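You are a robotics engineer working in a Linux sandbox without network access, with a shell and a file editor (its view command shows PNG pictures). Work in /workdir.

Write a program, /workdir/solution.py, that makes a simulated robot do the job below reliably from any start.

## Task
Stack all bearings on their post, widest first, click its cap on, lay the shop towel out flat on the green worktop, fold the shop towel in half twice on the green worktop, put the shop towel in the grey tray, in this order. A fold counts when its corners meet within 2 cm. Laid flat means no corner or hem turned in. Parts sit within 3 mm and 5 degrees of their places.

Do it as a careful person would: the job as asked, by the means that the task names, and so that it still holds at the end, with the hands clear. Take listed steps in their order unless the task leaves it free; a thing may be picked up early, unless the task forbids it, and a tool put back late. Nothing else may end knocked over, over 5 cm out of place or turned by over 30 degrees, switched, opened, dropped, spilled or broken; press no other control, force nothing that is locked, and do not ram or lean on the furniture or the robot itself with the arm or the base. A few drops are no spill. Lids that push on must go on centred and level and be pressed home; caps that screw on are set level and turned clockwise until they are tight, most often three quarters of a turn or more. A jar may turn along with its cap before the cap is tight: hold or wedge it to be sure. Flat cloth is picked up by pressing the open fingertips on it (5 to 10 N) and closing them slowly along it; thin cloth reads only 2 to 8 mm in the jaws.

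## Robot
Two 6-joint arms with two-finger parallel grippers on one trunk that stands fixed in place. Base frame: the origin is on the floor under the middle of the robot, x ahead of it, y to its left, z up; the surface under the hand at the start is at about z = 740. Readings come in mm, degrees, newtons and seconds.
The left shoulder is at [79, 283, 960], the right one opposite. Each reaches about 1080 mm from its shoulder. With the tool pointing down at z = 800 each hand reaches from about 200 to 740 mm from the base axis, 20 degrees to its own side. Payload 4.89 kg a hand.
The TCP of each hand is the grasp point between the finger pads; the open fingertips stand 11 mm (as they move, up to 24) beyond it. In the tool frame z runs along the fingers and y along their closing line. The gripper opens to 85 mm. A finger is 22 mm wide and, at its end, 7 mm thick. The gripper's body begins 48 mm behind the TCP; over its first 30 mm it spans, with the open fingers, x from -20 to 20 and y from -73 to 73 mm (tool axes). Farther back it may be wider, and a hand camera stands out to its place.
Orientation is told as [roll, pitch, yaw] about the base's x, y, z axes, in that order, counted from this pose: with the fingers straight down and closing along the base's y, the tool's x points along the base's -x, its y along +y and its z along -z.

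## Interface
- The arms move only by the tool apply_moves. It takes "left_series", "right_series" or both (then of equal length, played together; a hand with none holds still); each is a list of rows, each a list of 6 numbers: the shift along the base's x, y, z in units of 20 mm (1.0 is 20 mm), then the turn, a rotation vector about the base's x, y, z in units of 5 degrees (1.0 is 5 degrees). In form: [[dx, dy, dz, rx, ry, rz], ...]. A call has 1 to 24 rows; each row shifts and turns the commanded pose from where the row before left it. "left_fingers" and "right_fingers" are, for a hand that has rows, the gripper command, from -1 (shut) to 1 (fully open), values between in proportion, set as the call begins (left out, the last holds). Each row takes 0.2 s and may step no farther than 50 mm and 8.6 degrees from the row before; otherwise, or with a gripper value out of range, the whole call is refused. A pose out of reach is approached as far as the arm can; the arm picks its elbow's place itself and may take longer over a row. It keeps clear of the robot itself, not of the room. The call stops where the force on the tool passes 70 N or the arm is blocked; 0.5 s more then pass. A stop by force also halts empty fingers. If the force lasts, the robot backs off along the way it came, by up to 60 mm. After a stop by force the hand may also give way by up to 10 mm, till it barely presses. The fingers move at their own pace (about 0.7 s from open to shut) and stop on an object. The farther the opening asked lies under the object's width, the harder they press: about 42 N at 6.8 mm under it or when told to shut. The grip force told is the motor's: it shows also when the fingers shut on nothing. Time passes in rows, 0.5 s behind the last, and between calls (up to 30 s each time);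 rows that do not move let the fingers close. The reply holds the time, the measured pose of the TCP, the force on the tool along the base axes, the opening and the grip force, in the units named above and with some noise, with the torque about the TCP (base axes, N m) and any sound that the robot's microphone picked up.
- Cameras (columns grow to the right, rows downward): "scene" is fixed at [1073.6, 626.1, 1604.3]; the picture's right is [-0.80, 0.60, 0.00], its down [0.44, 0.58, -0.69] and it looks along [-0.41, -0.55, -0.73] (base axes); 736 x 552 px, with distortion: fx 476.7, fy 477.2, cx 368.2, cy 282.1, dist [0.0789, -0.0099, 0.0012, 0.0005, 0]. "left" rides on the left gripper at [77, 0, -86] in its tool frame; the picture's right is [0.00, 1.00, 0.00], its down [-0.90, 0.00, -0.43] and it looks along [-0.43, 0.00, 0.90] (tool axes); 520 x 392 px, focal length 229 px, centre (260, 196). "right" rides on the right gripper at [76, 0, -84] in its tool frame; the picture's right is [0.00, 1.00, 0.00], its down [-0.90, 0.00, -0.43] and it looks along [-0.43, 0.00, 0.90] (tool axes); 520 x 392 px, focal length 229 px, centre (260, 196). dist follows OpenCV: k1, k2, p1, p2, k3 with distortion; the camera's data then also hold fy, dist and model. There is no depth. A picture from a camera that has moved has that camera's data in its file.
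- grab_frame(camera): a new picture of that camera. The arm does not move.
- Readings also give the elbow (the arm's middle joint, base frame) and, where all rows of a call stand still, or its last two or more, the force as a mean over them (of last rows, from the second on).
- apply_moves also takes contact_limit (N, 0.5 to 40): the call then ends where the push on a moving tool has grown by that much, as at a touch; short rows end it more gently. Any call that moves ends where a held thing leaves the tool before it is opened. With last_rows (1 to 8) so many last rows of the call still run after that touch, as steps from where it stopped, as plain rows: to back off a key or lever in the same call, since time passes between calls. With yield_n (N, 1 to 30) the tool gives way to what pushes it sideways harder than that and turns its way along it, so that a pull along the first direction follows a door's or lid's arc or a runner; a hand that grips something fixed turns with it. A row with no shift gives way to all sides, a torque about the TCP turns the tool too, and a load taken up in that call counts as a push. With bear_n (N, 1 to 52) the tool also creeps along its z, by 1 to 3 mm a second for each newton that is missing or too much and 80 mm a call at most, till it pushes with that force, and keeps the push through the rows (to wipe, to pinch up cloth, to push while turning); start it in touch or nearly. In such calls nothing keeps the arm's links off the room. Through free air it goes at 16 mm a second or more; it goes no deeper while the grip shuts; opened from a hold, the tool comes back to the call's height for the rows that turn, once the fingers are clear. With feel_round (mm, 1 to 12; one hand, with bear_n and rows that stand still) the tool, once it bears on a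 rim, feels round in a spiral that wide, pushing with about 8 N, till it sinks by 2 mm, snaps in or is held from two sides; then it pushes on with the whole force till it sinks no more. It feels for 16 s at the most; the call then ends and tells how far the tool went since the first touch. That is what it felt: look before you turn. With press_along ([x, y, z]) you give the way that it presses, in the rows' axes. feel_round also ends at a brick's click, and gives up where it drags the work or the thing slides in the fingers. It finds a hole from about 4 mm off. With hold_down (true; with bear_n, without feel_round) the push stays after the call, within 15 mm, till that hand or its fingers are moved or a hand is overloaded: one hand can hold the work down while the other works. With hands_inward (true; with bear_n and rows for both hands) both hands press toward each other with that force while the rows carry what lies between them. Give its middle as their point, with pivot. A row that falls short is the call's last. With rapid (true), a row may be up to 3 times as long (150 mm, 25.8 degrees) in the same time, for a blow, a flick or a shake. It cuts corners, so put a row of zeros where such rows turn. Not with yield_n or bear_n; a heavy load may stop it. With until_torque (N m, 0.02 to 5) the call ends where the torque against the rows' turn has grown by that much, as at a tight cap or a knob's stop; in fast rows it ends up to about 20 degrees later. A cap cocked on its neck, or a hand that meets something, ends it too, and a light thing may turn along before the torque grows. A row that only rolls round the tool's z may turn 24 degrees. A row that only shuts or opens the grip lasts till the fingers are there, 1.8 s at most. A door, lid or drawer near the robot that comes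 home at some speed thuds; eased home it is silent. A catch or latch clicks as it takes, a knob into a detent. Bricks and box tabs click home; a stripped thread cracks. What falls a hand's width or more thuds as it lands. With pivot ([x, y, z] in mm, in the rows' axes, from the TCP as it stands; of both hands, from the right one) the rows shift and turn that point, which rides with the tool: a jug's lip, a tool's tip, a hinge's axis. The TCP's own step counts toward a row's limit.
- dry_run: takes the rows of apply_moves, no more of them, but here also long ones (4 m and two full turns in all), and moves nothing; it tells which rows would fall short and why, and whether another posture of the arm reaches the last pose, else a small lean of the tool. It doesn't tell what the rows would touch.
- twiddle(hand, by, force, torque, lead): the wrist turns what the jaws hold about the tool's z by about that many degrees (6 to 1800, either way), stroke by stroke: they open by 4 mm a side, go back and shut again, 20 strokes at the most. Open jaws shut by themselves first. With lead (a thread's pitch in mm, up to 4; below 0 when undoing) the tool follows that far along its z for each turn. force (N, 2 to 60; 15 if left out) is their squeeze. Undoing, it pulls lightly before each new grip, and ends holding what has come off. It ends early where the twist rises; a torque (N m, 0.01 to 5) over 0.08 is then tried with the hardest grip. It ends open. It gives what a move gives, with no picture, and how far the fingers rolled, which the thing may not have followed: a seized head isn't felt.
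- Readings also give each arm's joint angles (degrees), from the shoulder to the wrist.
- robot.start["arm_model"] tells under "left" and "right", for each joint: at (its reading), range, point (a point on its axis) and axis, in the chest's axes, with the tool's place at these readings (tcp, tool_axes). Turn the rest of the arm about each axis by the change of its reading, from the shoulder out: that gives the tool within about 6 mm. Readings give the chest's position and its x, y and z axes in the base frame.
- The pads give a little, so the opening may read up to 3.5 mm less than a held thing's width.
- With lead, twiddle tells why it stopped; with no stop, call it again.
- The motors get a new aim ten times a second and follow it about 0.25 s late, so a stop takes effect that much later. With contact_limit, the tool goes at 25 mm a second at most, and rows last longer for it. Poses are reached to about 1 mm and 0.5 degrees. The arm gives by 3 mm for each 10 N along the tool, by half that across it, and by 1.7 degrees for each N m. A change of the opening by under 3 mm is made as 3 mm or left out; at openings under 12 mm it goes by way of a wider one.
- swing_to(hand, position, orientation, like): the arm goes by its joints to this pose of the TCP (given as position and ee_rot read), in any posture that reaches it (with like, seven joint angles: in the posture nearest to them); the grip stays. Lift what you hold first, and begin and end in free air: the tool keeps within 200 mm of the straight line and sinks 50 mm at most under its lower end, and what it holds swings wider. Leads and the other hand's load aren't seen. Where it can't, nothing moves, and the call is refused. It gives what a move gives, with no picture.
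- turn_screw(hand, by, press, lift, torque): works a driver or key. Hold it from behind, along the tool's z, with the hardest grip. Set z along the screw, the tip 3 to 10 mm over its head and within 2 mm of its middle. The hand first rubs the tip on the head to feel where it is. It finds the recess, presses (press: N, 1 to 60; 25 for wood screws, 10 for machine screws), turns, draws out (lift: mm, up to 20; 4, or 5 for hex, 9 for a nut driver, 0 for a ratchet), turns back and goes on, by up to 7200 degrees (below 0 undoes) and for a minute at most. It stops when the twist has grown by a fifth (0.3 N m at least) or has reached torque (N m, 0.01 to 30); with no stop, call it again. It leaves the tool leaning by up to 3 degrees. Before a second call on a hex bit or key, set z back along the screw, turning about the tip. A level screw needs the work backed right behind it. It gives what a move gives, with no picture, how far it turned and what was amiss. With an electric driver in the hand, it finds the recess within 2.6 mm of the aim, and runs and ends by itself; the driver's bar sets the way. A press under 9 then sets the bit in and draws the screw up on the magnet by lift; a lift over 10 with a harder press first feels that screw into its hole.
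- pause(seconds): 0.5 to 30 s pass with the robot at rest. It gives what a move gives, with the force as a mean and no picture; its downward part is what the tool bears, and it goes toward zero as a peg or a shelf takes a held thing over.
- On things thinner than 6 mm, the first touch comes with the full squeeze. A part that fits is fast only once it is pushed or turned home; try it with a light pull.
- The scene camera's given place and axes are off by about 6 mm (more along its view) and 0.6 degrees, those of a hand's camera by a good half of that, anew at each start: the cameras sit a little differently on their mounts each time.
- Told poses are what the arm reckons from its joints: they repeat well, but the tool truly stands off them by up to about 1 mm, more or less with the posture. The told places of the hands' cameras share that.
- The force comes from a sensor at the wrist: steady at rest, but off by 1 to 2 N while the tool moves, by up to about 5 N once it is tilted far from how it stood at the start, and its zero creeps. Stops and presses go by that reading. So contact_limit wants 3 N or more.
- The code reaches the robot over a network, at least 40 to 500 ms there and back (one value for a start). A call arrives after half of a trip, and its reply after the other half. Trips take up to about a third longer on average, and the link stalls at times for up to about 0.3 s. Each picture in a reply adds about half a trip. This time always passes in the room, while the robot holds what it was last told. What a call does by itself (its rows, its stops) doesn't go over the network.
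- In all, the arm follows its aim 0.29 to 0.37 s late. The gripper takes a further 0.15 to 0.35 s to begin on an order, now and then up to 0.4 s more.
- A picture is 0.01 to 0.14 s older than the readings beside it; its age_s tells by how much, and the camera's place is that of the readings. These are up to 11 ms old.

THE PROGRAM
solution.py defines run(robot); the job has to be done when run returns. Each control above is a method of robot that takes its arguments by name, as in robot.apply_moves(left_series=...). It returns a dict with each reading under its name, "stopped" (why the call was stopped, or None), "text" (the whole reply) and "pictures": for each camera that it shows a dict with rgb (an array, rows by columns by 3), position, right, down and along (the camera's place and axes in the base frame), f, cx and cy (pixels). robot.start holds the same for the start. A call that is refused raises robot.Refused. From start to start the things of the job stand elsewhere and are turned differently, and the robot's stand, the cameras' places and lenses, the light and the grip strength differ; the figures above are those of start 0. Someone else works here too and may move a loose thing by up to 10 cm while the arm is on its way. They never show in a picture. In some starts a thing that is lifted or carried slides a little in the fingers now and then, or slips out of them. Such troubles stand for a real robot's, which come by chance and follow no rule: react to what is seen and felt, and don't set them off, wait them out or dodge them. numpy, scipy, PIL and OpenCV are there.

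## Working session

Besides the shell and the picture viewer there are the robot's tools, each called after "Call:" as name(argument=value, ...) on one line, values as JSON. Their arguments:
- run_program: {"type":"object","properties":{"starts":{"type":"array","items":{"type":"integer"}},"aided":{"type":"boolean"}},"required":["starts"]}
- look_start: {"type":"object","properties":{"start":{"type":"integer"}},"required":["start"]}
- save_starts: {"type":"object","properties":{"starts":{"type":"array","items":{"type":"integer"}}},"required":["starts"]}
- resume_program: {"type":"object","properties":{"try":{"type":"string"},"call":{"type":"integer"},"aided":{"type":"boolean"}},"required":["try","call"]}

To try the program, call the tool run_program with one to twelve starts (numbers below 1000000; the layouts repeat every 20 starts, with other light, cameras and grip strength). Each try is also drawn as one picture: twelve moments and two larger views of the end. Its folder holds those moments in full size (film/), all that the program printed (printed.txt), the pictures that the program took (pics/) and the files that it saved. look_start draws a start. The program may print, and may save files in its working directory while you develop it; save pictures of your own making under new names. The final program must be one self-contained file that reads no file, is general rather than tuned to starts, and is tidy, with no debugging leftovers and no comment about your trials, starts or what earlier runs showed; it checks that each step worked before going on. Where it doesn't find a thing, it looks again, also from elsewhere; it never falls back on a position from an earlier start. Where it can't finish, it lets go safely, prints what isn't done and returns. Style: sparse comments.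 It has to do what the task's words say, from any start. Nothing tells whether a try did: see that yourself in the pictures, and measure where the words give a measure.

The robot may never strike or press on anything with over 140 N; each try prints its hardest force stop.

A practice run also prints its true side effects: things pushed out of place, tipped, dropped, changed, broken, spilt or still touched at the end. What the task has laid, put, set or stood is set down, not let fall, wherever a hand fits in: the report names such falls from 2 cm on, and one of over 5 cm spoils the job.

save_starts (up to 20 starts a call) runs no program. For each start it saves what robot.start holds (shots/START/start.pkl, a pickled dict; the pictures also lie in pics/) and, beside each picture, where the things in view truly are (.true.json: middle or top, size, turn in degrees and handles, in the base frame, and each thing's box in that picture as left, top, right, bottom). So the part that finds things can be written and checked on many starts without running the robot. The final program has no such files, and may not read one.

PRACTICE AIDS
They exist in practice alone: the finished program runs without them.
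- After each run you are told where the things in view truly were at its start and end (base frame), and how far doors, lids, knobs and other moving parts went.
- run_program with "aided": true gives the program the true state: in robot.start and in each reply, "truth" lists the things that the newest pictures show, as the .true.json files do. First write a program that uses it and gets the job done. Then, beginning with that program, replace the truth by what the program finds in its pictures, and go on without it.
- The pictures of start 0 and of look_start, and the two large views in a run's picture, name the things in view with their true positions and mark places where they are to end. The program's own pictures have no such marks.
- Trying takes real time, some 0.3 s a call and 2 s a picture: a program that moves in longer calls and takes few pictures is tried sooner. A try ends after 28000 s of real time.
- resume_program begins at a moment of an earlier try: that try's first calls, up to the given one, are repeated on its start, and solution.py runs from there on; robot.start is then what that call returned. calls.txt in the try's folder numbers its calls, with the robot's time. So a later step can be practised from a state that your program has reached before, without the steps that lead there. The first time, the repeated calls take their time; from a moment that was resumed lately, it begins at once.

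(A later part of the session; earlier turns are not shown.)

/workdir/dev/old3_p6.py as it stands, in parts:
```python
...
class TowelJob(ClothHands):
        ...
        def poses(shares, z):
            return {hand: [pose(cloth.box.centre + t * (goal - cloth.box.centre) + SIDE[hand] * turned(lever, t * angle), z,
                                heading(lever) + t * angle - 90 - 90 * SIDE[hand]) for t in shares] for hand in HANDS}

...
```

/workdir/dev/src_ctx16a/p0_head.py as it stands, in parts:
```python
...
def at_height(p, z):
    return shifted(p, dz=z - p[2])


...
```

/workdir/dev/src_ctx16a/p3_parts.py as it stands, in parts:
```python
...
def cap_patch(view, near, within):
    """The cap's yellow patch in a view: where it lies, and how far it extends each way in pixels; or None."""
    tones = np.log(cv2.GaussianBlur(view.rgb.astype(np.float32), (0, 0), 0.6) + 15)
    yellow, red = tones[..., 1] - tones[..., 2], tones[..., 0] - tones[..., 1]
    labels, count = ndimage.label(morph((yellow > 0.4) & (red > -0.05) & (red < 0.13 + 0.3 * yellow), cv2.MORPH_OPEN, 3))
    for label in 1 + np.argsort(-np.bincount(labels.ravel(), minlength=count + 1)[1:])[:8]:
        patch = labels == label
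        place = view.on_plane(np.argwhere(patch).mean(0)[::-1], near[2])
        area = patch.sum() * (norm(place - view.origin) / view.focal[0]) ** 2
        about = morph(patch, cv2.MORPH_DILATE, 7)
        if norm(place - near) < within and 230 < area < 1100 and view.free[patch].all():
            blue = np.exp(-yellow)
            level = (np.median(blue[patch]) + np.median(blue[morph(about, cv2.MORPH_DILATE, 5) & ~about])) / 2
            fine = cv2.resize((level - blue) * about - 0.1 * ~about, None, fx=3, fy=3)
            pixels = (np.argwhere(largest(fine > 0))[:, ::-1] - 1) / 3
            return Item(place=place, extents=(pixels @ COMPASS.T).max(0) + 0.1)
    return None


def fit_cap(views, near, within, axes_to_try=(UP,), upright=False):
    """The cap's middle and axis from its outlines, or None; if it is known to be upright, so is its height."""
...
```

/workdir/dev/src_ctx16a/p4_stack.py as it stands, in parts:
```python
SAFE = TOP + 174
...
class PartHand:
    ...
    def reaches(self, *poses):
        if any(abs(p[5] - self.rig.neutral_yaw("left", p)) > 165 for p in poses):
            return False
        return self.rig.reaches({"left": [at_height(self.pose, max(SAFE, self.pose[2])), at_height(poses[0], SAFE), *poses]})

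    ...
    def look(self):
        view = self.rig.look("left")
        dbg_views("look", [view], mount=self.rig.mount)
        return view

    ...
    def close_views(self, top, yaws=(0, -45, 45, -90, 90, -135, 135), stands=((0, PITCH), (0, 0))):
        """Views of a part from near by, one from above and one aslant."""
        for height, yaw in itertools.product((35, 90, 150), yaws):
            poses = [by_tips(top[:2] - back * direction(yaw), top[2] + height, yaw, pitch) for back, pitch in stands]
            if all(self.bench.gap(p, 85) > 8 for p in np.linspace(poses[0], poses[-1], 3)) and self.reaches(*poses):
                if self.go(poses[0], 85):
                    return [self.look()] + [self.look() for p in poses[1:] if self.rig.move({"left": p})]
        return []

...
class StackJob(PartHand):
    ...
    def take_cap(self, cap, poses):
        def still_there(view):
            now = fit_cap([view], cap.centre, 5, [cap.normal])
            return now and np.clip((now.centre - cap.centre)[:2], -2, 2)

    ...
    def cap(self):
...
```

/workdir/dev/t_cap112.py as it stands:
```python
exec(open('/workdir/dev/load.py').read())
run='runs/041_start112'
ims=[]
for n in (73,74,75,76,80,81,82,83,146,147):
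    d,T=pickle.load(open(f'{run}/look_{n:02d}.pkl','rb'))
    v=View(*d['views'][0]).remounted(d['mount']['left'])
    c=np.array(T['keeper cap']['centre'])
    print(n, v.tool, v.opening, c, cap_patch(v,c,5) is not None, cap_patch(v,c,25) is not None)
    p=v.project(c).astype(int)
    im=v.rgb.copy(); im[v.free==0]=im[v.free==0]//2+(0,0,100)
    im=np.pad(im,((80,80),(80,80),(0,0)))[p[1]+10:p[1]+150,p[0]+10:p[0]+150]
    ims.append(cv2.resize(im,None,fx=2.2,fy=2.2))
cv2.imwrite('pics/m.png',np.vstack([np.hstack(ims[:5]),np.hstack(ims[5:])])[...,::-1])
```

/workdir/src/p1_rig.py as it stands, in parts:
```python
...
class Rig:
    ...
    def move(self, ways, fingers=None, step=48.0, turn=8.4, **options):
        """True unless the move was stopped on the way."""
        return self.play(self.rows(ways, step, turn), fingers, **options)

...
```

View /workdir/pics/m.png

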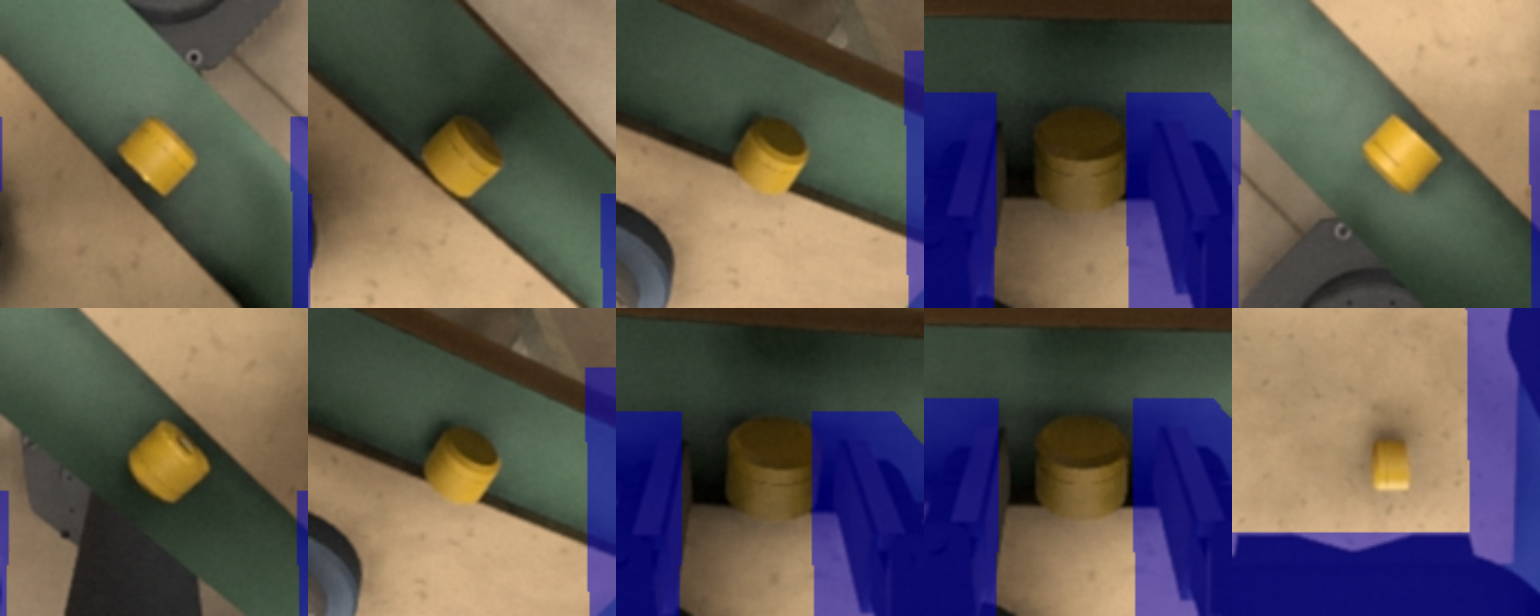

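```bash
cd /workdir; python - <<'E'
import re
p='src/p3_parts.py'; s=open(p).read()
s=s.replace("230 < area < 1100 and view.free[patch].all():","230 < area < 1100 and (view.free[patch] > 0).mean() > 0.8:")
open(p,'w').write(s)
p='src/p4_stack.py'; s=open(p).read()
s=s.replace("""                    return [self.look()] + [self.look() for p in poses[1:] if self.rig.move({"left": p})]
""","""                    views = [self.look()] + [self.look() for p in poses[1:] if self.rig.move({"left": p})]
                    if not self.rig.reaches({"left": at_height(self.pose, SAFE)}):
                        self.rig.move({"left": poses[0]})
                    return views
""")
s=s.replace("now = fit_cap([view], cap.centre, 5, [cap.normal])","now = fit_cap([view], cap.centre, 8, [cap.normal])")
open(p,'w').write(s)
E
python dev/t_cap112.py; cat src/p8_fold.py
```

```text
73 [292.2 250.2 820.1   0.   33.3  45.2] 84.7 [282. 240. 752.] True True
74 [283.1 242.  823.2   0.1  -0.6  44.9] 84.7 [282. 240. 752.] True True
75 [236.6 216.9 812.3  -0.1   0.   26.8] 84.7 [282. 240. 752.] True True
76 [282.  239.1 772.3   0.2   0.1   1.5] 39.1 [282. 240. 752.] True True
80 [ 274.2  232.5  820.    -0.1   32.6 -135.1] 85.3 [282. 240. 752.] True True
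81 [ 282.6  241.8  823.7    0.2    0.4 -135.2] 85.3 [282. 240. 752.] True True
82 [241.6 213.6 812.2   0.2  -0.1  27.5] 85.3 [282. 240. 752.] True True
83 [285.1 237.4 772.8   0.   -0.3   4.5] 39.1 [282. 240. 752.] True True
146 [281.3 240.1 772.7   0.1   0.1   1.5] 39.7 [282. 240. 752.] True True
147 [428.1 231.  916.3   0.   21.9  -0.2] 85.3 [552. 263. 761.] True True
# For folding one layer and two: how much of a corner is taken into the fingers, the least that they then read,
# how far short of the lower half's end the upper half is aimed, and the heights along the way.
FOLDS = {1: Item(bite=36.0, least=1.45, aim=-2.0, arc=((0, 0.1, 0.3, 0.4, 0.55, 1), (0, 32, 90, 97, 76, 0))),
         2: Item(bite=50.0, least=1.9, aim=1.0, arc=((0, 0.1, 0.25, 0.4, 0.65, 0.8, 1), (0, 30, 55, 55, 12, 3, 0)))}


def has_size(cloth, length, width):
    """Whether the towel lies as a clean rectangle of about this size."""
    sides = np.sort(cloth.box.sides)
    return abs(sides[1] - length) < 30 and abs(sides[0] - width) < 30 and cloth.fill > 0.86


class Folder(ClothHands):
    """Folds the towel toward the robot, turns it, folds it again and draws it into the tray."""

    def __init__(self, rig, bench, deadline):
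        super().__init__(rig, bench, margin=0.5)
        self.turn, self.deadline, self.misfits = 90, deadline, {}

    @property
    def tolerance(self):
        """How far apart the layers may seem to end; more once there is no time to begin anew."""
        return np.interp(self.deadline - self.rig.clock, (300, 400, 900), (45, 20, 16))

    def plan(self, cloth, layers):
        """How the hands can carry the far corners onto the near ones, or None."""
        bite = FOLDS[layers].bite
        movers, targets = dict(zip(HANDS, cloth.frame[2:])), dict(zip(HANDS, cloth.frame[1::-1]))
        holds = {hand: hold_at(c.tip, c.inward, bite / 2 - 2, bite + 4, layers) for hand, c in movers.items()}
        turns = {hand: wrap(heading(-targets[hand].inward) - heading(movers[hand].inward)) for hand in HANDS}
        plan = Item(**vars(FOLDS[layers]), movers=movers, targets=targets, holds=holds, turns=turns, layers=layers,
                    z=TOP + layers * LAYER, span=norm(movers["left"].tip - movers["right"].tip) - 1.4 * bite + 5,
                    flaps=dict.fromkeys(HANDS, bite / 2))

        def outline(hand, p, tilt):
            return [shifted(p, dz=HOVER), p, *self.way(plan, hand, p, tilt, (0.35, 0.8, 1.0))]

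        def options(hand):
            stances = sorted(self.stances(hand, holds[hand], turns[hand]), key=lambda p: -SIDE[hand] * axes(p)[1, 0])
            for tilt, p in itertools.product((20, 10, 0), stances):
                way = self.way(plan, hand, p, tilt, np.linspace(0.1, 1, 19))
                if min(self.bench.gap(q, 24) for q in (*way, backed(way[-1], 35))) > 3:
                    if self.rig.reaches({hand: outline(hand, p, tilt)}, alone=True):
                        yield p, tilt

        for choice in itertools.product(*(itertools.islice(options(hand), 2) for hand in HANDS)):
            if self.rig.reaches({hand: outline(hand, *option) for hand, option in zip(HANDS, choice)}):
                plan.poses, plan.tilts = (dict(zip(HANDS, column)) for column in zip(*choice))
                dbg("fold", layers, [(round(p[5]), tilt) for p, tilt in choice])
                return plan
        dbg("fold", layers, None)
        return None

    @property
    def open_side(self):
        """The hand on whose side the hems lie in the second fold."""
        return "right" if self.turn > 0 else "left"

    def inset(self, plan, hand):
        """How far inside the lower half's side a hand lands; the first fold allows for what the second one takes up."""
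        spare = norm(plan.targets["left"].tip - plan.targets["right"].tip) - plan.span
        inset = spare / 2 + 4 if plan.layers == 1 else 0.56 * plan.bite
        return inset if hand == self.open_side else spare - inset

    def way(self, plan, hand, start, tilt, shares):
        """Poses on the way of a fold: up and over, then low and flat, so that the upper half comes down taut."""
        yaw, target = start[5] + plan.turns[hand], plan.targets[hand]
        a, b = tips(start), np.r_[target.tip + (plan.flaps[hand], self.inset(plan, hand)) @ target.hems, plan.z + 20]
        roll = tilt * (direction(yaw + 90) @ target.inward)
        points = [a + s * (b - a) + np.interp(s, *plan.arc) * UP for s in shares]
        return [by_tips(point, point[2], np.interp(s, (0.05, 0.8), (start[5], yaw)), roll=np.interp(s, (0.5, 0.97), (start[3], roll)))
                for s, point in zip(shares, points)]

    def carry(self, plan, shares, **options):
        """True if the hands still have the cloth after this part of the way."""
        self.rig.follow({h: self.way(plan, h, plan.poses[h], plan.tilts[h], shares) for h in HANDS}, **options)
        return all(map(self.has_cloth, HANDS))

    def corners_seen(self, corners, z):
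        views = {hand: self.rig.look(hand) for hand in HANDS}
        dbg_views("corners", views.values(), mount=self.rig.mount, corners=corners, z=z)
        seen = {hand: corner_seen(views[hand], corners[hand], z) for hand in HANDS}
        dbg_corners(self.rig, "seen")
        dbg("   seen", *[(corners[h].tip, seen[h] and seen[h].shift, round(corners[h].blunt), tips(self.rig.pose(h)), self.rig.opening(h)) for h in HANDS], self.rig.force("left"))
        return seen

    def span(self):
        return norm(tips(self.rig.pose("left")) - tips(self.rig.pose("right")))

    def take(self, plan):
        """True if both hands have pinched their corners."""
        rig = self.rig
        if not self.hover(plan.poses, {hand: hold.width for hand, hold in plan.holds.items()}):
            return False
        seen = self.corners_seen(plan.movers, plan.z)
        if not all(corner and norm(corner.tip - plan.movers[hand].tip) < 14 for hand, corner in seen.items()):
            return False
        held = self.sweep_up(plan.holds, {h: shifted(p, *(seen[h].tip - plan.movers[h].tip)) for h, p in plan.poses.items()})
        dbg_corners(rig, "pinched")
        dbg("   tips", *[tips(rig.pose(h)) for h in HANDS], *[rig.opening(h) for h in HANDS], rig.force("left"))
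        plan.poses, plan.span = {hand: rig.pose(hand) for hand in HANDS}, self.span() + 3
        return held and min(map(rig.opening, HANDS)) > plan.least

    def shortfall(self, plan, hand):
        """Looks how far the upper half has still to go, and aims the hand at that."""
        view, target = self.rig.look(hand), plan.targets[hand]
        moved = tip_offset(view, target, plan.z)
        if moved is not None and abs(moved).max() < 12:
            target.tip = target.tip + moved @ target.hems
        held = (tips(self.rig.pose(hand))[:2] - target.tip) @ target.hems[0]
        end = stripe_offset(view, target, plan.z + 5, 0, held - 0.65 * plan.bite - 5)
        short = (held - 0.65 * plan.bite if end is None else end) - plan.aim
        plan.flaps[hand] = max(0.42 * plan.bite, held - max(short, 0.0))
        dbg_views("landed", [view], mount=self.rig.mount, target=target, hand=hand, z=plan.z)
        dbg("   short", hand, moved, "held", held, "end", end, "short", short, "tip", target.tip, tips(self.rig.pose(hand)), self.rig.opening(hand))
        return short

    def fold(self, plan):
        """Carries the pinched corners over and lays them down; True if the halves then end together."""
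        rig = self.rig
        plan.flaps = dict.fromkeys(HANDS, 0.65 * plan.bite + plan.aim + 12)
        self.carry(plan, 0.2 * eased(6))
        whole = not any(left_behind(rig.look(hand), plan.movers[hand], plan.z) for hand in HANDS)
        dbg_corners(rig, "lifted")
        if self.carry(plan, 0.2 + 0.6 * eased(15)):
            self.stretch(24, 2)
            dbg("   stretched", plan.span, self.span(), rig.force("left"), rig.force("right"))
            plan.span = max(plan.span, self.span() - 5)
        drifts = {h: c.shift[0] for h, c in self.corners_seen(plan.targets, plan.z).items() if c and abs(c.shift[0]) < 35}
        for hand, target in plan.targets.items():
            target.tip = target.tip + drifts.get(hand, next(iter(drifts.values()), 0.0)) * target.hems[0]
        holding = self.carry(plan, 0.8 + 0.2 * eased(6))
        for pulls_left in (3, 2, 1, 0):
            shortfalls = [self.shortfall(plan, hand) for hand in HANDS]
            if not holding or not pulls_left or max(shortfalls) < 3:
                break
            holding = self.carry(plan, [1.0], step=5)
        dbg_corners(rig, "landed")
        rig.stay(HANDS, 3, dict.fromkeys(HANDS, 24))
        away = {hand: backed(rig.pose(hand), 35) for hand in HANDS}
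        rig.move(away, step=12)
        rig.move({hand: pose(p, TOUCH + HOVER, p[5]) for hand, p in away.items()})
        dbg_corners(rig, "released")
        dbg_gaps("released")
        return whole and holding

    def square_up(self, cloth):
        """Turns the folded towel so that its ends lie near and far; gives it as it then lies."""
        goal = self.bench.place_for(self.spot[0], SQUARE * (TOWEL / 2, TOWEL / 4))
        across = cloth.box.sides[1] > cloth.box.sides[0]
        if not across and abs(heading(cloth.box.axes[0])) < 8 and norm(cloth.box.centre - goal) < 25:
            return cloth
        if not self.slide(cloth, goal, self.turn * across - heading(cloth.box.axes[0]), 2) and across:
            self.turn = -self.turn
        cloth = self.survey(2, goal)
        dbg_gaps("slid")
        return cloth

    def halve(self, cloth, layers):
        """Folds once; gives the towel as it then lies, or None if it did not come out right."""
        width = TOWEL / layers
        for _ in range(4):
            if layers == 2 and has_size(cloth, TOWEL, width):
                cloth = self.square_up(cloth)
            if not has_size(cloth, TOWEL, width):
                return None
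            self.go(PARK)
            plan = abs(cloth.box.sides[0] - TOWEL) < 30 and self.plan(cloth, layers)
            if plan and self.take(plan):
                break
            self.let_go(HANDS, 50)
            cloth = self.survey(layers, cloth.box.centre)
        else:
            return None
        if not self.fold(plan):
            return None
        loose = HANDS if layers == 1 else [self.open_side]
        landed = [plan.targets[hand] for hand in loose]
        self.iron([Item(tip=c.tip, end=c.tip, inward=c.inward, blunt=plan.bite / 2) for c in landed], 2 * layers)
        cloth = self.survey(2 * layers, cloth.box.centre - (TOWEL / 4, 0))
        dbg_gaps(f"fold{layers}")
        if not has_size(cloth, width, TOWEL / 2):
            return None
        self.misfits[layers] = max(cloth.misfit(cloth.frame[hand == "left"]) for hand in loose)
        dbg("MISFIT", self.misfits[layers])
        return cloth if self.misfits[layers] < self.tolerance else None

    def fold_twice(self, cloth):
        """The turn between the folds is such that a corner with like hems ends on top: those lie flattest."""
        self.turn = -90 if cloth.first_kind() else 90
        half = self.halve(cloth, 1)
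        dbg("HALF", bool(half), self.turn)
        return half and self.halve(half, 2)

    def ways_in(self, middle):
        """Directions in which to enter the tray across one of its corners, and where to line up; the best first."""
        tray, rated = self.bench.tray, []
        for diagonal, swerve in itertools.product(SQUARE @ tray.axes / np.sqrt(2), (0, 6, -6, 12, -12)):
            way = turned(diagonal, swerve)
            start = tray.centre - 355 * way
            room = self.bench.clearance(start + 145 * np.array([perp(way), -way, -perp(way)])).min()
            rated.append((3 * min(room - 10, 0) - 0.5 * norm(start - middle) - 5 * abs(swerve), way, start))
        return [entry[1:] for entry in sorted(rated, key=lambda entry: -entry[0])]

    def drawing(self, start, way):
        """The hand's way from a pinch at the towel's corner: over the rim, across the tray, and down."""
        marks = [(self.bench.tray.centre + along * way, lift) for along, lift in ((-197, 60), (-132, 66), (33, 60), (103, 22))]
        return [start] + [pose(xy, TOUCH + lift, start[5]) for xy, lift in marks if (xy - start[:2]) @ way > 5]

    def draw_in(self, corner, way):
        """Draws the folded towel into the tray by the corner where its folds meet; False if that is out of reach."""
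        rig = self.rig
        holds = {"right": hold_at(corner.end, corner.inward, 18, 48, 4)}
        poses = self.arrange(holds, sequel=lambda p: {"right": self.drawing(p["right"], way)})
        dbg("draw", holds["right"].point, way, poses and poses["right"])
        if poses and self.hover(poses, {"right": 48}) and self.sweep_up(holds, poses):
            dbg_corners(rig, "pinched")
            rig.move({"right": self.drawing(rig.pose("right"), way)[1:]}, step=10)
            dbg_corners(rig, "drawn")
        self.let_go(["right"], 30)
        return bool(poses)

    def stow(self, cloth):
        """Puts the folded towel in the tray; True if it then lies there, still folded."""
        rig, bench = self.rig, self.bench
        self.go({"left": PARK["left"], "right": pose(bench.tray.centre + (40, 0), 1060, pitch=15)}, {"right": 85})
        bench.find_tray([rig.look("right")])
        closed, barred = unit((1, np.sign(self.turn)) @ cloth.box.axes), 0
        middle = cloth.box.centre
        for _ in range(8):
            way, line_up = self.ways_in(middle)[barred]
            corner = min(cloth.frame, key=lambda c: c.inward @ closed)
            closed, angle = -corner.inward, wrap(heading(way) - heading(-corner.inward))
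            on_worktop = outside(bench.tray, cloth.edge).min() > -10
            if on_worktop and (abs(angle) > 10 or norm(cloth.box.centre - line_up) > 25):
                if self.slide(cloth, line_up, angle, 4):
                    closed, cloth = way, self.survey(4, line_up)
                else:
                    barred += 1
                dbg_gaps("lined")
            elif on_worktop or (bench.tray.centre - cloth.box.centre) @ way > 45:
                barred += not self.draw_in(corner, way)
                cloth = self.survey(4, bench.tray.centre)
                dbg_gaps("tray")
                dbg("   in tray", outside(bench.tray, cloth.edge).max(), bench.tray.centre, cloth.box.centre, bench.tray.yaw, heading(cloth.box.axes[0]))
            if not has_size(cloth, TOWEL / 2, TOWEL / 2):
                return False
            if outside(bench.tray, cloth.edge).max() < 8:
                return True
        return False
```

```bash
cd /workdir; cat src/p6_towel.py
```

```text
LAYER = 1.4
HOVER = 150.0
TOUCH = TOP + tip_reach(0)
SQUARE = np.array([(1, 1), (1, -1), (-1, -1), (-1, 1)])
PARK = {"left": pose((430, 470), 1050), "right": pose((430, -520), 1050)}


def hold_at(point, inward, depth=19.0, width=44.0, layers=1, kind=None, worth=0.0):
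    """A pinch at the towel's outline: one finger just outside it, the other pushing cloth against it."""
    return Item(point=point, inward=inward, xy=point + depth * inward, width=width, layers=layers, kind=kind,
                worth=worth, step=np.interp(layers, (1, 2, 4), (1.25, 2.6, 4.8)) * (depth < width / 2))


class ClothHands:
    """What the two hands do with cloth."""

    def __init__(self, rig, bench, margin):
        self.rig, self.bench, self.margin = rig, bench, margin

    @property
    def spot(self):
        """Where the open towel is to lie."""
        return self.bench.place_for(max(425, self.bench.front + 25) + TOWEL / 2, TOWEL / 2 * SQUARE)

    def rise(self, hands=HANDS):
        low = {hand: at_height(p, TOUCH + HOVER) for hand in hands if (p := self.rig.pose(hand))[2] < TOUCH + HOVER - 12}
        if low:
            self.rig.follow({hand: [p] for hand, p in low.items()})

    def go(self, poses, openings=None):
        """Up above the post, then across."""
        if not openings and self.rig.arrived(poses):
            return True
        self.rise(poses)
        return self.rig.travel(poses, openings)

    def glide(self, ends, rows):
        """Moves from pose to pose in a number of rows, starting and ending gently."""
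        starts = {hand: self.rig.pose(hand) for hand in ends}
        return self.rig.follow({h: starts[h] + eased(rows)[:, None] * (p - starts[h]) for h, p in ends.items()})

    def survey(self, layers=1, place=None, views=()):
        """The towel as seen from above, with any views already taken; if it is not all in sight, the worktop is searched."""
        rig, bench = self.rig, self.bench
        x, y = self.spot if place is None else place
        views, z = list(views), bench.floor((x, y)) + 0.6 + LAYER * layers
        for stand in pose((max(x - 70, 380), y), 1090, pitch=8), pose((min(x + 190, 760), y), 1070, pitch=5):
            self.go({"left": PARK["left"], "right": stand}, WIDE_OPEN)
            views.append(rig.look("right"))
        bench.find_tray(views)
        cloth = Cloth(Plan(views, (bench.front - 20, y - 330), (x + 380, y + 330), z))
        if not cloth.whole:
            views += overview(rig)
            half = bench.worktop.sides / 2 + 20
            cloth = Cloth(Plan(views, bench.worktop.centre - half, bench.worktop.centre + half, z))
        dbg_views("survey", views, spot=(x, y), front=bench.front, mount=rig.mount, z=z)
        dbg_towel("survey")
        if not cloth.found:
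            raise Unfinished("the towel is not in sight")
        dbg("survey", _COUNT["survey"], rig.state["clock"], cloth.cover, cloth.fill, np.round(cloth.sides), np.array([c.blunt for c in cloth.frame]), cloth.box.centre, heading(cloth.box.axes[0]), bench.clearance(cloth.edge).min())
        dbg_cloth(cloth)
        return cloth

    def stances(self, hand, hold, later=0.0):
        """Poses for a pinch, the outer finger lower by the cloth's thickness; first the one that suits a later turn."""
        middle = self.rig.neutral_yaw(hand, hold.xy) - later / 2
        yaw = middle + wrap(heading(hold.inward) + 90 - middle, 180)
        lean = np.degrees(hold.step / (hold.width + 7))
        poses = [pose(hold.xy, self.bench.floor(hold.xy) + tip_reach(0), y, roll=lean * (direction(y + 90) @ hold.inward))
                 for y in (yaw, yaw - 180 * np.sign(yaw - middle))]
        return [p for p in poses if abs(p[5] - middle) + abs(later) / 2 < 172 and self.bench.gap(p, hold.width) > self.margin]

    def arrange(self, holds, later=None, sequel=None):
        """Poses for taking the holds such that the arms can also follow the sequel, or None."""
        options = [self.stances(hand, hold, (later or {}).get(hand, 0.0)) for hand, hold in holds.items()]
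        for choice in itertools.product(*options):
            poses = dict(zip(holds, choice))
            after = sequel(poses) if sequel else dict.fromkeys(poses, ())
            if after and self.rig.reaches({hand: [shifted(p, dz=HOVER), p, *after[hand]] for hand, p in poses.items()}):
                return poses
        return None

    def hover(self, poses, openings):
        return self.go({hand: shifted(p, dz=HOVER) for hand, p in poses.items()}, openings)

    def press_on(self, holds, poses, widths):
        """From above, presses the parted fingertips on the cloth; False if something else is in their way."""
        rig = self.rig
        near = {h: shifted(p, dz=4 + LAYER * holds[h].layers + tip_reach(widths[h]) - tip_reach(0)) for h, p in poses.items()}
        rig.move({hand: shifted(p, dz=22) for hand, p in near.items()}, widths, step=32)
        rig.move(near, step=8, contact_limit=14)
        rig.stay(poses, 6, bear_n=8)
        return all(rig.pose(hand)[2] < p[2] + 22 and rig.opening(hand) < widths[hand] + 5 for hand, p in poses.items())

    def pinch(self, holds, poses, attempts=2):
        """Presses the fingertips on the cloth and shuts them; True if every hand has cloth."""
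        rig, todo = self.rig, dict(poses)
        for attempt in range(attempts):
            if not self.press_on(holds, todo, {hand: holds[hand].width + 8 * attempt for hand in todo}):
                return False
            rig.stay(todo, 3, dict.fromkeys(todo, 0), bear_n=8)
            rig.move({hand: shifted(p, dz=14) for hand, p in todo.items()}, dict.fromkeys(todo, 0), step=8)
            if any(rig.opening(hand) > 4.5 for hand in todo):
                rig.stay(todo, 3, dict.fromkeys(todo, 0))
            todo = {h: shifted(p, *(3 * holds[h].inward)) for h, p in todo.items() if not self.has_cloth(h)}
            if not todo:
                return True
        rig.grip(dict.fromkeys(todo, 50))
        return False

    def pinned(self, hold, stance, opening, step):
        """The stance for another opening: the inner fingertip in its place, the outer one lower than it by a step."""
        lean = np.degrees(step / max(opening + 7, (hold.width + 7) / 2 * (step > 0))) * (direction(stance[5] + 90) @ hold.inward)
        xy = tips(stance)[:2] + (hold.width - max(opening, 3)) / 2 * hold.inward
        return at_height(by_tips(xy, 0, stance[5], roll=lean), stance[2])

    def sweep(self, holds, poses, openings, force, step=None):
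        """Moves the outer fingertips while the inner ones keep the cloth pressed in its place."""
        rig, ways = self.rig, {}
        for hand, hold in holds.items():
            z = rig.pose(hand)[2] + min(0.0, tip_reach(openings[hand]) - tip_reach(rig.opening(hand)))
            ways[hand] = at_height(self.pinned(hold, poses[hand], openings[hand], hold.step if step is None else step), z)
        rig.move(ways, openings, step=2.5, bear_n=force)
        if any(abs(rig.opening(hand) - openings[hand]) > 3 and rig.opening(hand) > 7 for hand in holds):
            rig.stay(holds, 2, openings, bear_n=force)

    def sweep_up(self, holds, poses):
        """A pinch that shifts no layer: the outer fingertip sweeps the edge up to the inner one."""
        rig, width = self.rig, max(hold.width for hold in holds.values())
        if not self.press_on(holds, poses, dict.fromkeys(holds, width)):
            return False
        for opening in (*np.linspace(width, 13, int(width / 8))[1:], 0):
            self.sweep(holds, poses, dict.fromkeys(holds, opening), 8)
        rig.move({hand: shifted(rig.pose(hand), dz=14) for hand in holds}, dict.fromkeys(holds, 0), step=8)
        return all(map(self.has_cloth, holds))

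    def has_cloth(self, hand):
        return 0.95 < self.rig.opening(hand) < 16

    def let_go(self, hands, opening=32):
        """Opens the hands that are shut, and lifts all."""
        shut = [hand for hand in hands if self.rig.opening(hand) < 16]
        if shut:
            self.rig.grip(dict.fromkeys(shut, opening))
        self.rise(hands)

    def stretch(self, extra, step):
        """Draws the hands apart till the cloth is taut."""
        ends = {hand: self.rig.pose(hand) for hand in HANDS}
        apart = extra / 2 * unit((ends["left"] - ends["right"])[:2])
        self.rig.move({hand: shifted(p, *(SIDE[hand] * apart)) for hand, p in ends.items()}, step=step, contact_limit=3.5)

    def stroke_out(self, holds):
        """Parts the fingertips over the corners and pats those down; False if the hands cannot get there."""
        def narrow(poses):
            return {hand: self.pinned(hold, poses[hand], 14, hold.step) for hand, hold in holds.items()}

        rig, poses = self.rig, self.arrange(holds, sequel=lambda poses: {hand: [p] for hand, p in narrow(poses).items()})
        if not poses:
            return False
        starts = narrow(poses)
        if self.hover(starts, dict.fromkeys(holds, 14)) and self.press_on(holds, starts, dict.fromkeys(holds, 14)):
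            for share in (0.2, 0.4, 0.6, 0.8, 1.0):
                self.sweep(holds, poses, {hand: 14 + share * (hold.width - 14) for hand, hold in holds.items()}, 6)
            self.sweep(holds, poses, {hand: hold.width for hand, hold in holds.items()}, 6, step=1.0)
            dbg_corners(rig, "patted")
        rig.move({hand: [shifted(rig.pose(hand), dz=dz) for dz in (8, 40, HOVER)] for hand in holds})
        return True

    def iron(self, corners, layers):
        """Flattens corners that stand up or lie turned in: one fingertip pins the cloth, the other strokes out over them."""
        def hold_for(corner):
            pin, inward = max(52, 2 * corner.blunt + 12) + 21, unit(corner.end - corner.tip + 10 * corner.inward)
            for width in min(80, pin - 9) - np.arange(0, 25, 5):
                hold = hold_at(corner.tip, inward, pin - width / 2, width, layers)
                hold.step = -2.0
                if any(self.stances(hand, hold) for hand in HANDS):
                    break
            return hold

        holds = sorted(map(hold_for, corners), key=lambda hold: -hold.xy[1])
        dbg("iron", *[(c.tip, round(c.blunt)) for c in corners])
        if len(holds) == 2 and self.stroke_out(dict(zip(HANDS, holds))):
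            return
        for hold in holds:
            for hand, other in sorted((HANDS, HANDS[::-1]), key=lambda pair: norm(hold.xy - ARM_BASE[pair[0]])):
                self.go({other: PARK[other]})
                if self.stroke_out({hand: hold}):
                    break

    def slide(self, cloth, goal, angle, layers):
        """Presses the towel and slides it to the goal, turning it where there is room. A single layer is drawn by its leading side."""
        rig, start = self.rig, cloth.box.centre
        opening, force = (85, 9) if layers == 4 else (30, 4)
        if layers == 4:
            choices = [{"right": (np.zeros(2), rig.neutral_yaw("right", goal) + angle / 2)}]
        elif layers == 2:
            levers = [np.array([-np.copysign(length, angle), 25.0]) for length in (140, 110)]
            choices = [{hand: (SIDE[hand] * lever, heading(lever) - 90 - 90 * SIDE[hand]) for hand in HANDS} for lever in levers]
        else:
            ahead = 135 * np.sign(goal[0] - start[0])
            choices = [{hand: (np.array([ahead, aside * SIDE[hand]]), 0.0) for hand in HANDS} for aside in (135, 110, 85)]
        low = TOP + tip_reach(opening) + layers * LAYER - 1.5
        outline = (cloth.edge[::15] - start).T

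        def stages(via):
            legs = ((start, 0), (via, 0), (via, angle), (goal, angle))
            return [(start, 0.0)] + [(a + t * (b - a), u + t * (v - u)) for (a, u), (b, v) in zip(legs, legs[1:])
                                     for t in eased(2 + int(norm(b - a) / 22 + abs(v - u) / 7))]

        def ways_by(via, presses):
            return {hand: [pose(middle + turned(lever, a - angle), low, yaw + a - angle) for middle, a in stages(via)]
                    for hand, (lever, yaw) in presses.items()}

        def bother(via):
            room = [self.bench.clearance(middle + turned(outline[..., None], a)).min() for middle, a in stages(via)]
            stretch = max(norm(p[:2] - ARM_BASE[hand]) for hand, way in ways_by(via, choices[0]).items() for p in way)
            return np.maximum(0, 14 - np.array(room)).sum() + 0.05 * (norm(via - start) + norm(goal - via)) + 10 * max(0, stretch - REACH)

        detours = itertools.product(range(-90, 271, 30), range(-150, 121, 15)) if layers > 1 else ()
        vias = sorted([goal] + [start + shift for shift in detours], key=bother)[:10] + [goal]
        for presses, via in itertools.product(choices, vias):
            ways = ways_by(via, presses)
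            clear = all(self.bench.gap(p, opening) > 8 for way in ways.values() for p in way)
            if clear and rig.reaches({hand: [shifted(way[0], dz=HOVER), *way[::3], way[-1]] for hand, way in ways.items()}):
                dbg("slide", start, via, goal, angle, bother(via))
                if not self.hover({hand: way[0] for hand, way in ways.items()}, dict.fromkeys(ways, opening)):
                    return False
                if rig.move({hand: [shifted(way[0], dz=dz) for dz in (40, 10, 0)] for hand, way in ways.items()}, step=24):
                    rig.stay(ways, 4, bear_n=force)
                    rig.follow({hand: [at_height(p, rig.pose(hand)[2]) for p in way] for hand, way in ways.items()}, bear_n=force)
                rig.move({hand: [shifted(rig.pose(hand), dz=dz) for dz in (20, HOVER)] for hand in ways})
                return True
        return False
```

```bash
cd /workdir; for s in runs/041_*; do echo "== $s: surveys $(grep -cE '^survey [a-z]' $s/log.txt) takes $(grep -c '^   take' $s/log.txt) none $(grep -c 'shift None' $s/log.txt) left $(grep -c 'left the tool' $s/log.txt) dry $(sed '/^RIGID/q' $s/log.txt | grep -c '^   dry')"; sed '/^RIGID/q' $s/log.txt | grep -E "^(survey [a-z]|   take|   seated|   cap on|   FIT on post)" | awk '{ if ($1=="survey") printf "\n  %s:", substr($2,1,3); else if ($1=="take") printf " T(%s%s)", ($2=="cap"?"cap,":""), ($NF=="None"?"None":"ok"); else if ($1=="seated") printf " S%s", $2; else if ($1=="cap") printf " capon"; else printf " P" }' | tr -d '\n'; echo; done
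```

```text
== runs/041_start106: surveys 7 takes 9 none 0 left 1 dry 0
  whi: T(ok) S1.38 P  bla: T(ok) S-1.3 P  blu: T(ok) S1.46 P  red: T(ok) S1.14 P  gre: T(ok) S1.59 P  ora: T(ok) S1.55 P  bro: T(ok) S3.37 P T(cap,ok) T(cap,ok) capon
== runs/041_start108: surveys 8 takes 10 none 0 left 1 dry 0
  whi: T(ok) S0.27 P  bla: T(ok) S-1.43 P  blu: T(ok)  blu: T(ok) S0.48 P  red: T(ok) S0.21 P  gre: T(ok) S0.85 P  ora: T(ok) S0.99 P  bro: T(ok) S1.33 P T(cap,ok) T(cap,ok) capon
== runs/041_start109: surveys 7 takes 9 none 0 left 1 dry 1
  whi: T(ok) S0.78 P  bla: T(ok) S0.24 P  blu: T(ok) S1.16 P  red: T(ok) S0.45 P  gre: T(ok) S1.25 P  ora: T(ok) S1.47 P  bro: T(ok) S1.3 P T(cap,ok) T(cap,ok) capon
== runs/041_start110: surveys 10 takes 10 none 0 left 0 dry 0
  whi: T(ok) S0.84 P  bla: T(ok) S1.2 P  blu: T(ok) S0.25 P  blu:  blu:  blu: P  red: T(ok) S1.61 P  gre: T(ok) S1.94 P  ora: T(ok) S1.23 P  bro: T(ok) S1.15 P T(cap,ok) T(cap,ok) T(cap,ok) capon
== runs/041_start111: surveys 7 takes 14 none 4 left 1 dry 1
  whi: T(ok) S1.07 P  bla: T(ok) S0.28 P  blu: T(ok) S1.13 P  red: T(ok) S1.08 P  gre: T(ok) S1.71 P  ora: T(ok) S1.38 P  bro: T(ok) S0.81 P T(cap,None) T(cap,None) T(cap,None) T(cap,None) T(cap,ok) T(cap,ok) T(cap,ok) capon
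== runs/041_start112: surveys 7 takes 19 none 10 left 1 dry 39
  whi: T(ok) S0.71 P  bla: T(ok) S1.18 P  blu: T(ok) S0.65 P  red: T(ok) S1.17 P  gre: T(ok) S0.83 P  ora: T(ok) S0.53 P  bro: T(ok) S0.29 P T(cap,None) T(cap,None) T(cap,None) T(cap,None) T(cap,None) T(cap,None) T(cap,None) T(cap,None) T(cap,None) T(cap,None) T(cap,ok) T(cap,ok)
== runs/041_start113: surveys 7 takes 9 none 0 left 1 dry 0
  whi: T(ok) S0.83 P  bla: T(ok) S0.64 P  blu: T(ok) S0.44 P  red: T(ok) S0.96 P  gre: T(ok) S1.36 P  ora: T(ok) S4.08 P  bro: T(ok) S2.01 P T(cap,ok) T(cap,ok) capon
== runs/041_start117: surveys 9 takes 10 none 0 left 2 dry 0
  whi: T(ok) S1.13 P  bla:  bla: T(ok) S1.18 P  blu: T(ok)  blu: T(ok) S1.15 P  red: T(ok) S1.98 P  gre: T(ok) S2.11 P  ora: T(ok) S1.32 P  bro: T(ok) S2.18 P T(cap,ok) T(cap,ok) capon
== runs/041_start118: surveys 14 takes 7 none 1 left 1 dry 322
  whi: T(ok) S-0.1 P T(ok) S2.21 P T(ok) S4.25 P  bla: T(ok) S0.63 P  blu: T(ok) S0.96 P  red: T(ok) S0.69 P  gre: T(None)  gre:  gre:  gre:  gre:  gre:  gre:  gre:  gre:  gre:
== runs/041_start119: surveys 12 takes 10 none 1 left 1 dry 2
  whi:  whi:  whi: T(None)  whi:  whi:  whi: T(ok) S-0.68 P  bla: T(ok) S0.61 P  blu: T(ok) S0.43 P  red: T(ok) S0.98 P  gre: T(ok) S0.4 P  ora: T(ok) S0.66 P  bro: T(ok) S0.96 P T(cap,ok) T(cap,ok) capon
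== runs/041_start122: surveys 7 takes 12 none 3 left 1 dry 1
  whi: T(ok) S-0.78 P  bla: T(ok) S-0.1 P  blu: T(ok) S0.42 P  red: T(ok) S-0.97 P  gre: T(ok) S-0.05 P  ora: T(ok) S0.33 P  bro: T(ok) S0.8 P T(cap,None) T(cap,None) T(cap,None) T(cap,ok) T(cap,ok) capon
== runs/041_start125: surveys 9 takes 11 none 0 left 1 dry 2
  whi:  whi: T(ok) S1.44 P  bla: T(ok) S1.63 P  blu: T(ok)  blu: T(ok) S0.86 P  red: T(ok) S0.84 P  gre: T(ok) S0.22 P  ora: T(ok) S0.98 P  bro: T(ok) S1.17 P T(cap,ok) T(cap,ok) T(cap,ok) capon
```

```bash
cd /workdir; F='^(survey [a-z]|   FIT|   take|   over|   aim|   seated)'; echo 110; grep -E "$F" runs/041_start110/log.txt | grep -A14 -m1 "^survey blue" | cut -c1-220; echo 118; grep -E "$F" runs/041_start118/log.txt | head -27 | cut -c1-220; echo 119;  grep -E "$F" runs/041_start119/log.txt | head -16 | cut -c1-330; echo 117;  grep -E "$F" runs/041_start117/log.txt | grep -A4 -m1 "^survey black" | cut -c1-330; echo 125;  grep -E "$F" runs/041_start125/log.txt | head -4 | cut -c1-330
```

```text
110
survey blue-sealed bearing 120.2 [('blu', array([584., 295., 760.]), 0.88), ('red', array([680., 108., 760.]), 1.02), ('gre', array([503., 218., 760.]), 0.98), ('ora', array([570., 207., 758.]), 0.92), ('bro', array([625
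   FIT close blue- n24 [584.2 293.4 752.5] tilt 17 score 0.96 err [ 0.2 -0.6 -1.5] ttilt 17 [0.96, 0.5, 0.6]
   FIT down blue- n25 [584.9 292.8 754.2] tilt 16 score 1.05 err [ 0.9 -1.2  0.2] ttilt 17
   take blue-sealed bearing [583.9 294.5 771.9   0.8  16.4 -89.6] 60 short 0.22 shift [ 0.5 -0.7]
   FIT held blue- n26 [567.6 139.6 896.4] tilt 4 score 0.94 err [-0.4  0.6  1.4] ttilt 1 [0.2 0.1 2. ]
   FIT held blue- n27 [473.7 139.7 817. ] tilt 1 score 1.04 err [-0.3 -0.3  1. ] ttilt 1 [ 0.9 -0.  -0.2]
   over [1.4 0.  0. ] 0.17 0.15
   aim [0.9 0.4]
   seated 0.25
   FIT on post blue- n29 [472.1 145.7 808.1] tilt 6 score 0.63 err [ 5.1 -0.3 10.1] ttilt 0 [-0.1  6.2 10.1] [0.6, 0.59, 0.63]
survey blue-sealed bearing 187.0 [('red', array([676., 111., 760.]), 1.03), ('gre', array([500., 223., 760.]), 0.98), ('ora', array([567., 211., 759.]), 0.92), ('bro', array([622., 196., 756.]), 0.95)]
survey blue-sealed bearing 195.4 [('red', array([676., 110., 760.]), 1.04), ('gre', array([500., 223., 760.]), 0.99), ('ora', array([567., 211., 759.]), 0.87), ('bro', array([622., 196., 756.]), 0.93)]
survey blue-sealed bearing 221.8 [('red', array([676., 111., 759.]), 0.92), ('gre', array([500., 223., 759.]), 1.0), ('ora', array([567., 211., 758.]), 0.94), ('bro', array([622., 196., 756.]), 0.9)]
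   FIT on post blue- n46 [467.4 146.3 797.9] tilt 2 score 0.92 err [ 0.4  0.3 -0.1] ttilt 0 [-0.2  0.8 -0.1] [0.92, 0.9, 0.86]
survey red-sealed bearing 245.5 [('red', array([676., 110., 760.]), 1.03), ('gre', array([500., 223., 760.]), 0.97), ('ora', array([567., 211., 759.]), 0.87), ('bro', array([622., 196., 756.]), 0.94)]
118
survey white-sealed bearing 17.0 [('whi', array([567., 263., 760.]), 0.8), ('bla', array([464.,  86., 764.]), 1.01), ('blu', array([316., 293., 760.]), 0.83), ('red', array([556., 111., 762.]), 0.97), ('gre', array([242.
   FIT close white n04 [566.2 262.9 755.1] tilt 2 score 0.84 err [ 0.2 -0.1  0.1] ttilt 0 [0.84, 0.62, 0.42]
   FIT down white n05 [566.5 263.6 755.3] tilt 1 score 0.85 err [0.5 0.6 0.3] ttilt 0
   take white-sealed bearing [569.8 263.8 773.6  -0.   33.   15. ] 68 short -1.03 shift [0.2 0.6]
   FIT held white n06 [418.5 139.7 897. ] tilt 2 score 0.77 err [ 0.5  0.7 -0. ] ttilt 0 [0.2 0.4 0.7]
   FIT held white n07 [323.5 139.5 788.8] tilt 2 score 0.83 err [ 0.5 -0.5  0.8] ttilt 0 [ 0.1 -0.2  0.8]
   over [ 0.6 -0.9  0. ] 0.16 0.5
   aim [ 0.6 -0.5]
   seated -0.1
   FIT on post white n09 [322.1 140.3 775.4] tilt 5 score 0.67 err [ 0.1 -0.7  6.4] ttilt 0 [-1.6  0.6  6. ] [0.66, 0.67, 0.66]
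   FIT down white n10 [321.9 140.3 771.9] tilt 5 score 0.89 err [-0.1 -0.7  2.9] ttilt 0
   take white-sealed bearing [327.5 140.1 793.2   0.6  38.3   0.4] 68 short 0.05 shift [-0.2  0. ]
   FIT held white n11 [417.9 139.5 892.8] tilt 7 score 0.7 err [-1.1 -0.5  3.8] ttilt 5 [-1.   0.1 -3.1]
   FIT held white n12 [321.7 141.8 786.2] tilt 8 score 0.88 err [-0.3 -0.2  2.2] ttilt 5 [ 0.3  0.7 -2. ]
   over [ 0.6 -0.7  0. ] 0.17 0.61
   aim [ 0.1 -0.7]
   seated 2.21
   FIT on post white n14 [319.2 139.7 777.9] tilt 4 score 0.71 err [2.2 0.7 8.9] ttilt 0 [-2.4 -0.4  8.4] [0.69, 0.71, 0.7]
   FIT down white n15 [315.4 138.  776.2] tilt 10 score 0.74 err [-1.6 -1.   7.2] ttilt 0
   take white-sealed bearing [323.5 137.4 795.8  -0.6  36.5 -30.4] 68 short -0.15 shift [-3.1 -1.5]
   FIT held white n16 [416.4 139.8 892.3] tilt 10 score 0.7 err [-0.6 -0.2  5.3] ttilt 3 [-0.4  0.3 -4.1]
   FIT held white n17 [316.2 139.6 784.9] tilt 6 score 0.86 err [-0.8 -0.4  1.9] ttilt 3 [ 0.6  0.4 -2.7]
   over [ 0.5 -0.8  0. ] 0.18 0.05
   aim [-0.3 -0.9]
   seated 4.25
   FIT on post white n19 [315.8 138.4 770.2] tilt 2 score 0.71 err [-0.2 -0.6  1.2] ttilt 0 [-0.1 -0.1  0.7] [0.71, 0.7, 0.69]
survey black-sealed bearing 166.1 [('bla', array([462.,  85., 764.]), 1.01), ('blu', array([314., 293., 760.]), 0.84), ('red', array([554., 109., 761.]), 0.97), ('gre', array([241., 282., 759.]), 0.75), ('ora', array([53
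119
survey white-sealed bearing 17.5 [('bla', array([624.,  69., 760.]), 0.94), ('blu', array([654., 268., 762.]), 1.12), ('red', array([731., 143., 762.]), 0.97), ('gre', array([455., 270., 759.]), 1.12), ('ora', array([597., 149., 757.]), 0.93), ('bro', array([676., 180., 756.]), 1.01)]
survey white-sealed bearing 26.5 [('bla', array([625.,  69., 760.]), 0.91), ('blu', array([654., 268., 762.]), 1.11), ('red', array([731., 143., 760.]), 1.08), ('gre', array([456., 270., 761.]), 1.19), ('ora', array([597., 149., 757.]), 0.99), ('bro', array([676., 180., 755.]), 0.99)]
survey white-sealed bearing 53.1 [('whi', array([772., 273., 758.]), 0.88), ('bla', array([625.,  69., 761.]), 0.95), ('blu', array([654., 268., 761.]), 1.1), ('red', array([732., 143., 758.]), 0.95), ('gre', array([455., 271., 759.]), 1.11), ('ora', array([597., 149., 757.]), 0.91), ('bro', array([676., 180., 756.]), 0.93)]
   FIT close white n14 [769.7 272.6 752.3] tilt 15 score 0.9 err [-0.3  0.6 -1.7] ttilt 16 [0.9, 0.75, 0.49]
   FIT down white n15 [770.1 268.3 753.6] tilt 14 score 0.96 err [ 0.1 -3.7 -0.4] ttilt 16
   take white-sealed bearing [ 770.6  273.1  770.8    0.7   18.4 -164.7] 68 short -1.0 shift None
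survey white-sealed bearing 100.0 [('bla', array([625.,  69., 759.]), 0.92), ('blu', array([654., 268., 762.]), 1.1), ('red', array([731., 143., 762.]), 0.96), ('gre', array([455., 271., 758.]), 1.13), ('ora', array([597., 149., 757.]), 0.93), ('bro', array([676., 180., 755.]), 1.02)]
survey white-sealed bearing 109.0 [('bla', array([625.,  70., 761.]), 0.92), ('blu', array([654., 268., 762.]), 1.13), ('red', array([731., 143., 760.]), 1.07), ('gre', array([456., 269., 761.]), 1.18), ('ora', array([596., 149., 757.]), 0.99), ('bro', array([676., 180., 756.]), 0.98)]
survey white-sealed bearing 136.7 [('whi', array([771., 273., 759.]), 0.89), ('bla', array([624.,  69., 761.]), 0.94), ('blu', array([654., 268., 761.]), 1.1), ('red', array([732., 143., 758.]), 0.95), ('gre', array([455., 271., 759.]), 1.11), ('ora', array([597., 149., 757.]), 0.91), ('bro', array([676., 180., 755.]), 0.92)]
   FIT close white n30 [769.7 272.5 752.5] tilt 15 score 0.9 err [-0.3  0.5 -1.5] ttilt 16 [0.9, 0.75, 0.49]
   FIT down white n31 [770.  268.7 753.4] tilt 13 score 0.96 err [-0.  -3.3 -0.6] ttilt 16
   take white-sealed bearing [ 770.6  272.9  771.     0.7   18.4 -164.7] 68 short -0.31 shift [ 0.1 -3.7]
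   FIT held white n32 [619.9 140.8 897.8] tilt 2 score 0.77 err [-0.1 -0.2 -0.2] ttilt 4 [1.6 0.7 1.4]
   FIT held white n33 [522.6 139.8 787.7] tilt 2 score 0.9 err [-0.4 -0.2 -0.3] ttilt 4 [-0.4 -0.5 -0.3]
   over [-0.4 -1.3  0. ] 0.17 0.52
   aim [ 0.2 -1.4]
117
survey black-sealed bearing 62.1 [('bla', array([460., 118., 764.]), 1.15), ('blu', array([486., 222., 762.]), 1.17), ('red', array([580.,  58., 760.]), 1.06), ('gre', array([382., 170., 760.]), 1.18), ('ora', array([524.,  50., 758.]), 0.96), ('bro', array([448.,  50., 756.]), 0.97)]
   FIT close black n14 [459.7 119.5 756.2] tilt 7 score 0.28 err [-79.3 -29.5   0.2] ttilt 0 [0.28, 0.13, 0.13]
survey black-sealed bearing 76.4 [('bla', array([538., 149., 764.]), 1.2), ('blu', array([486., 222., 763.]), 1.18), ('red', array([580.,  58., 761.]), 1.13), ('gre', array([381., 170., 760.]), 1.14), ('ora', array([523.,  50., 757.]), 0.99), ('bro', array([448.,  49., 757.]), 1.02)]
   FIT close black n19 [538.8 149.3 755.4] tilt 1 score 1.16 err [-0.2  0.3 -0.6] ttilt 0 [1.16, 0.66, 0.5]
   FIT down black n20 [538.9 150.  757.5] tilt 2 score 1.16 err [-0.1  1.   1.5] ttilt 0
125
survey white-sealed bearing 20.8 [('whi', array([632., 293., 761.]), 0.96), ('bla', array([507., 119., 762.]), 1.05), ('blu', array([492., 293., 763.]), 1.08), ('red', array([580., 159., 760.]), 1.02), ('gre', array([363., 322., 761.]), 1.05), ('ora', array([586., 221., 759.]), 0.92), ('bro', array([454., 212., 756.]), 0.96)]
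   FIT close white n04 [632.2 293.3 751.9] tilt 4 score 0.27 err [-44.8  76.3   5.9] ttilt 0 [0.27, 0.36, 0.18]
survey white-sealed bearing 40.7 [('whi', array([676., 218., 754.]), 0.91), ('bla', array([507., 119., 762.]), 1.1), ('blu', array([493., 292., 764.]), 1.11), ('red', array([580., 159., 761.]), 1.07), ('gre', array([362., 322., 760.]), 1.1), ('ora', array([586., 221., 759.]), 0.96), ('bro', array([454., 212., 757.]), 1.0)]
   FIT close white n09 [676.9 217.2 746.2] tilt 3 score 0.9 err [-0.1  0.2  0.2] ttilt 0 [0.9, 0.76, 0.44]
```

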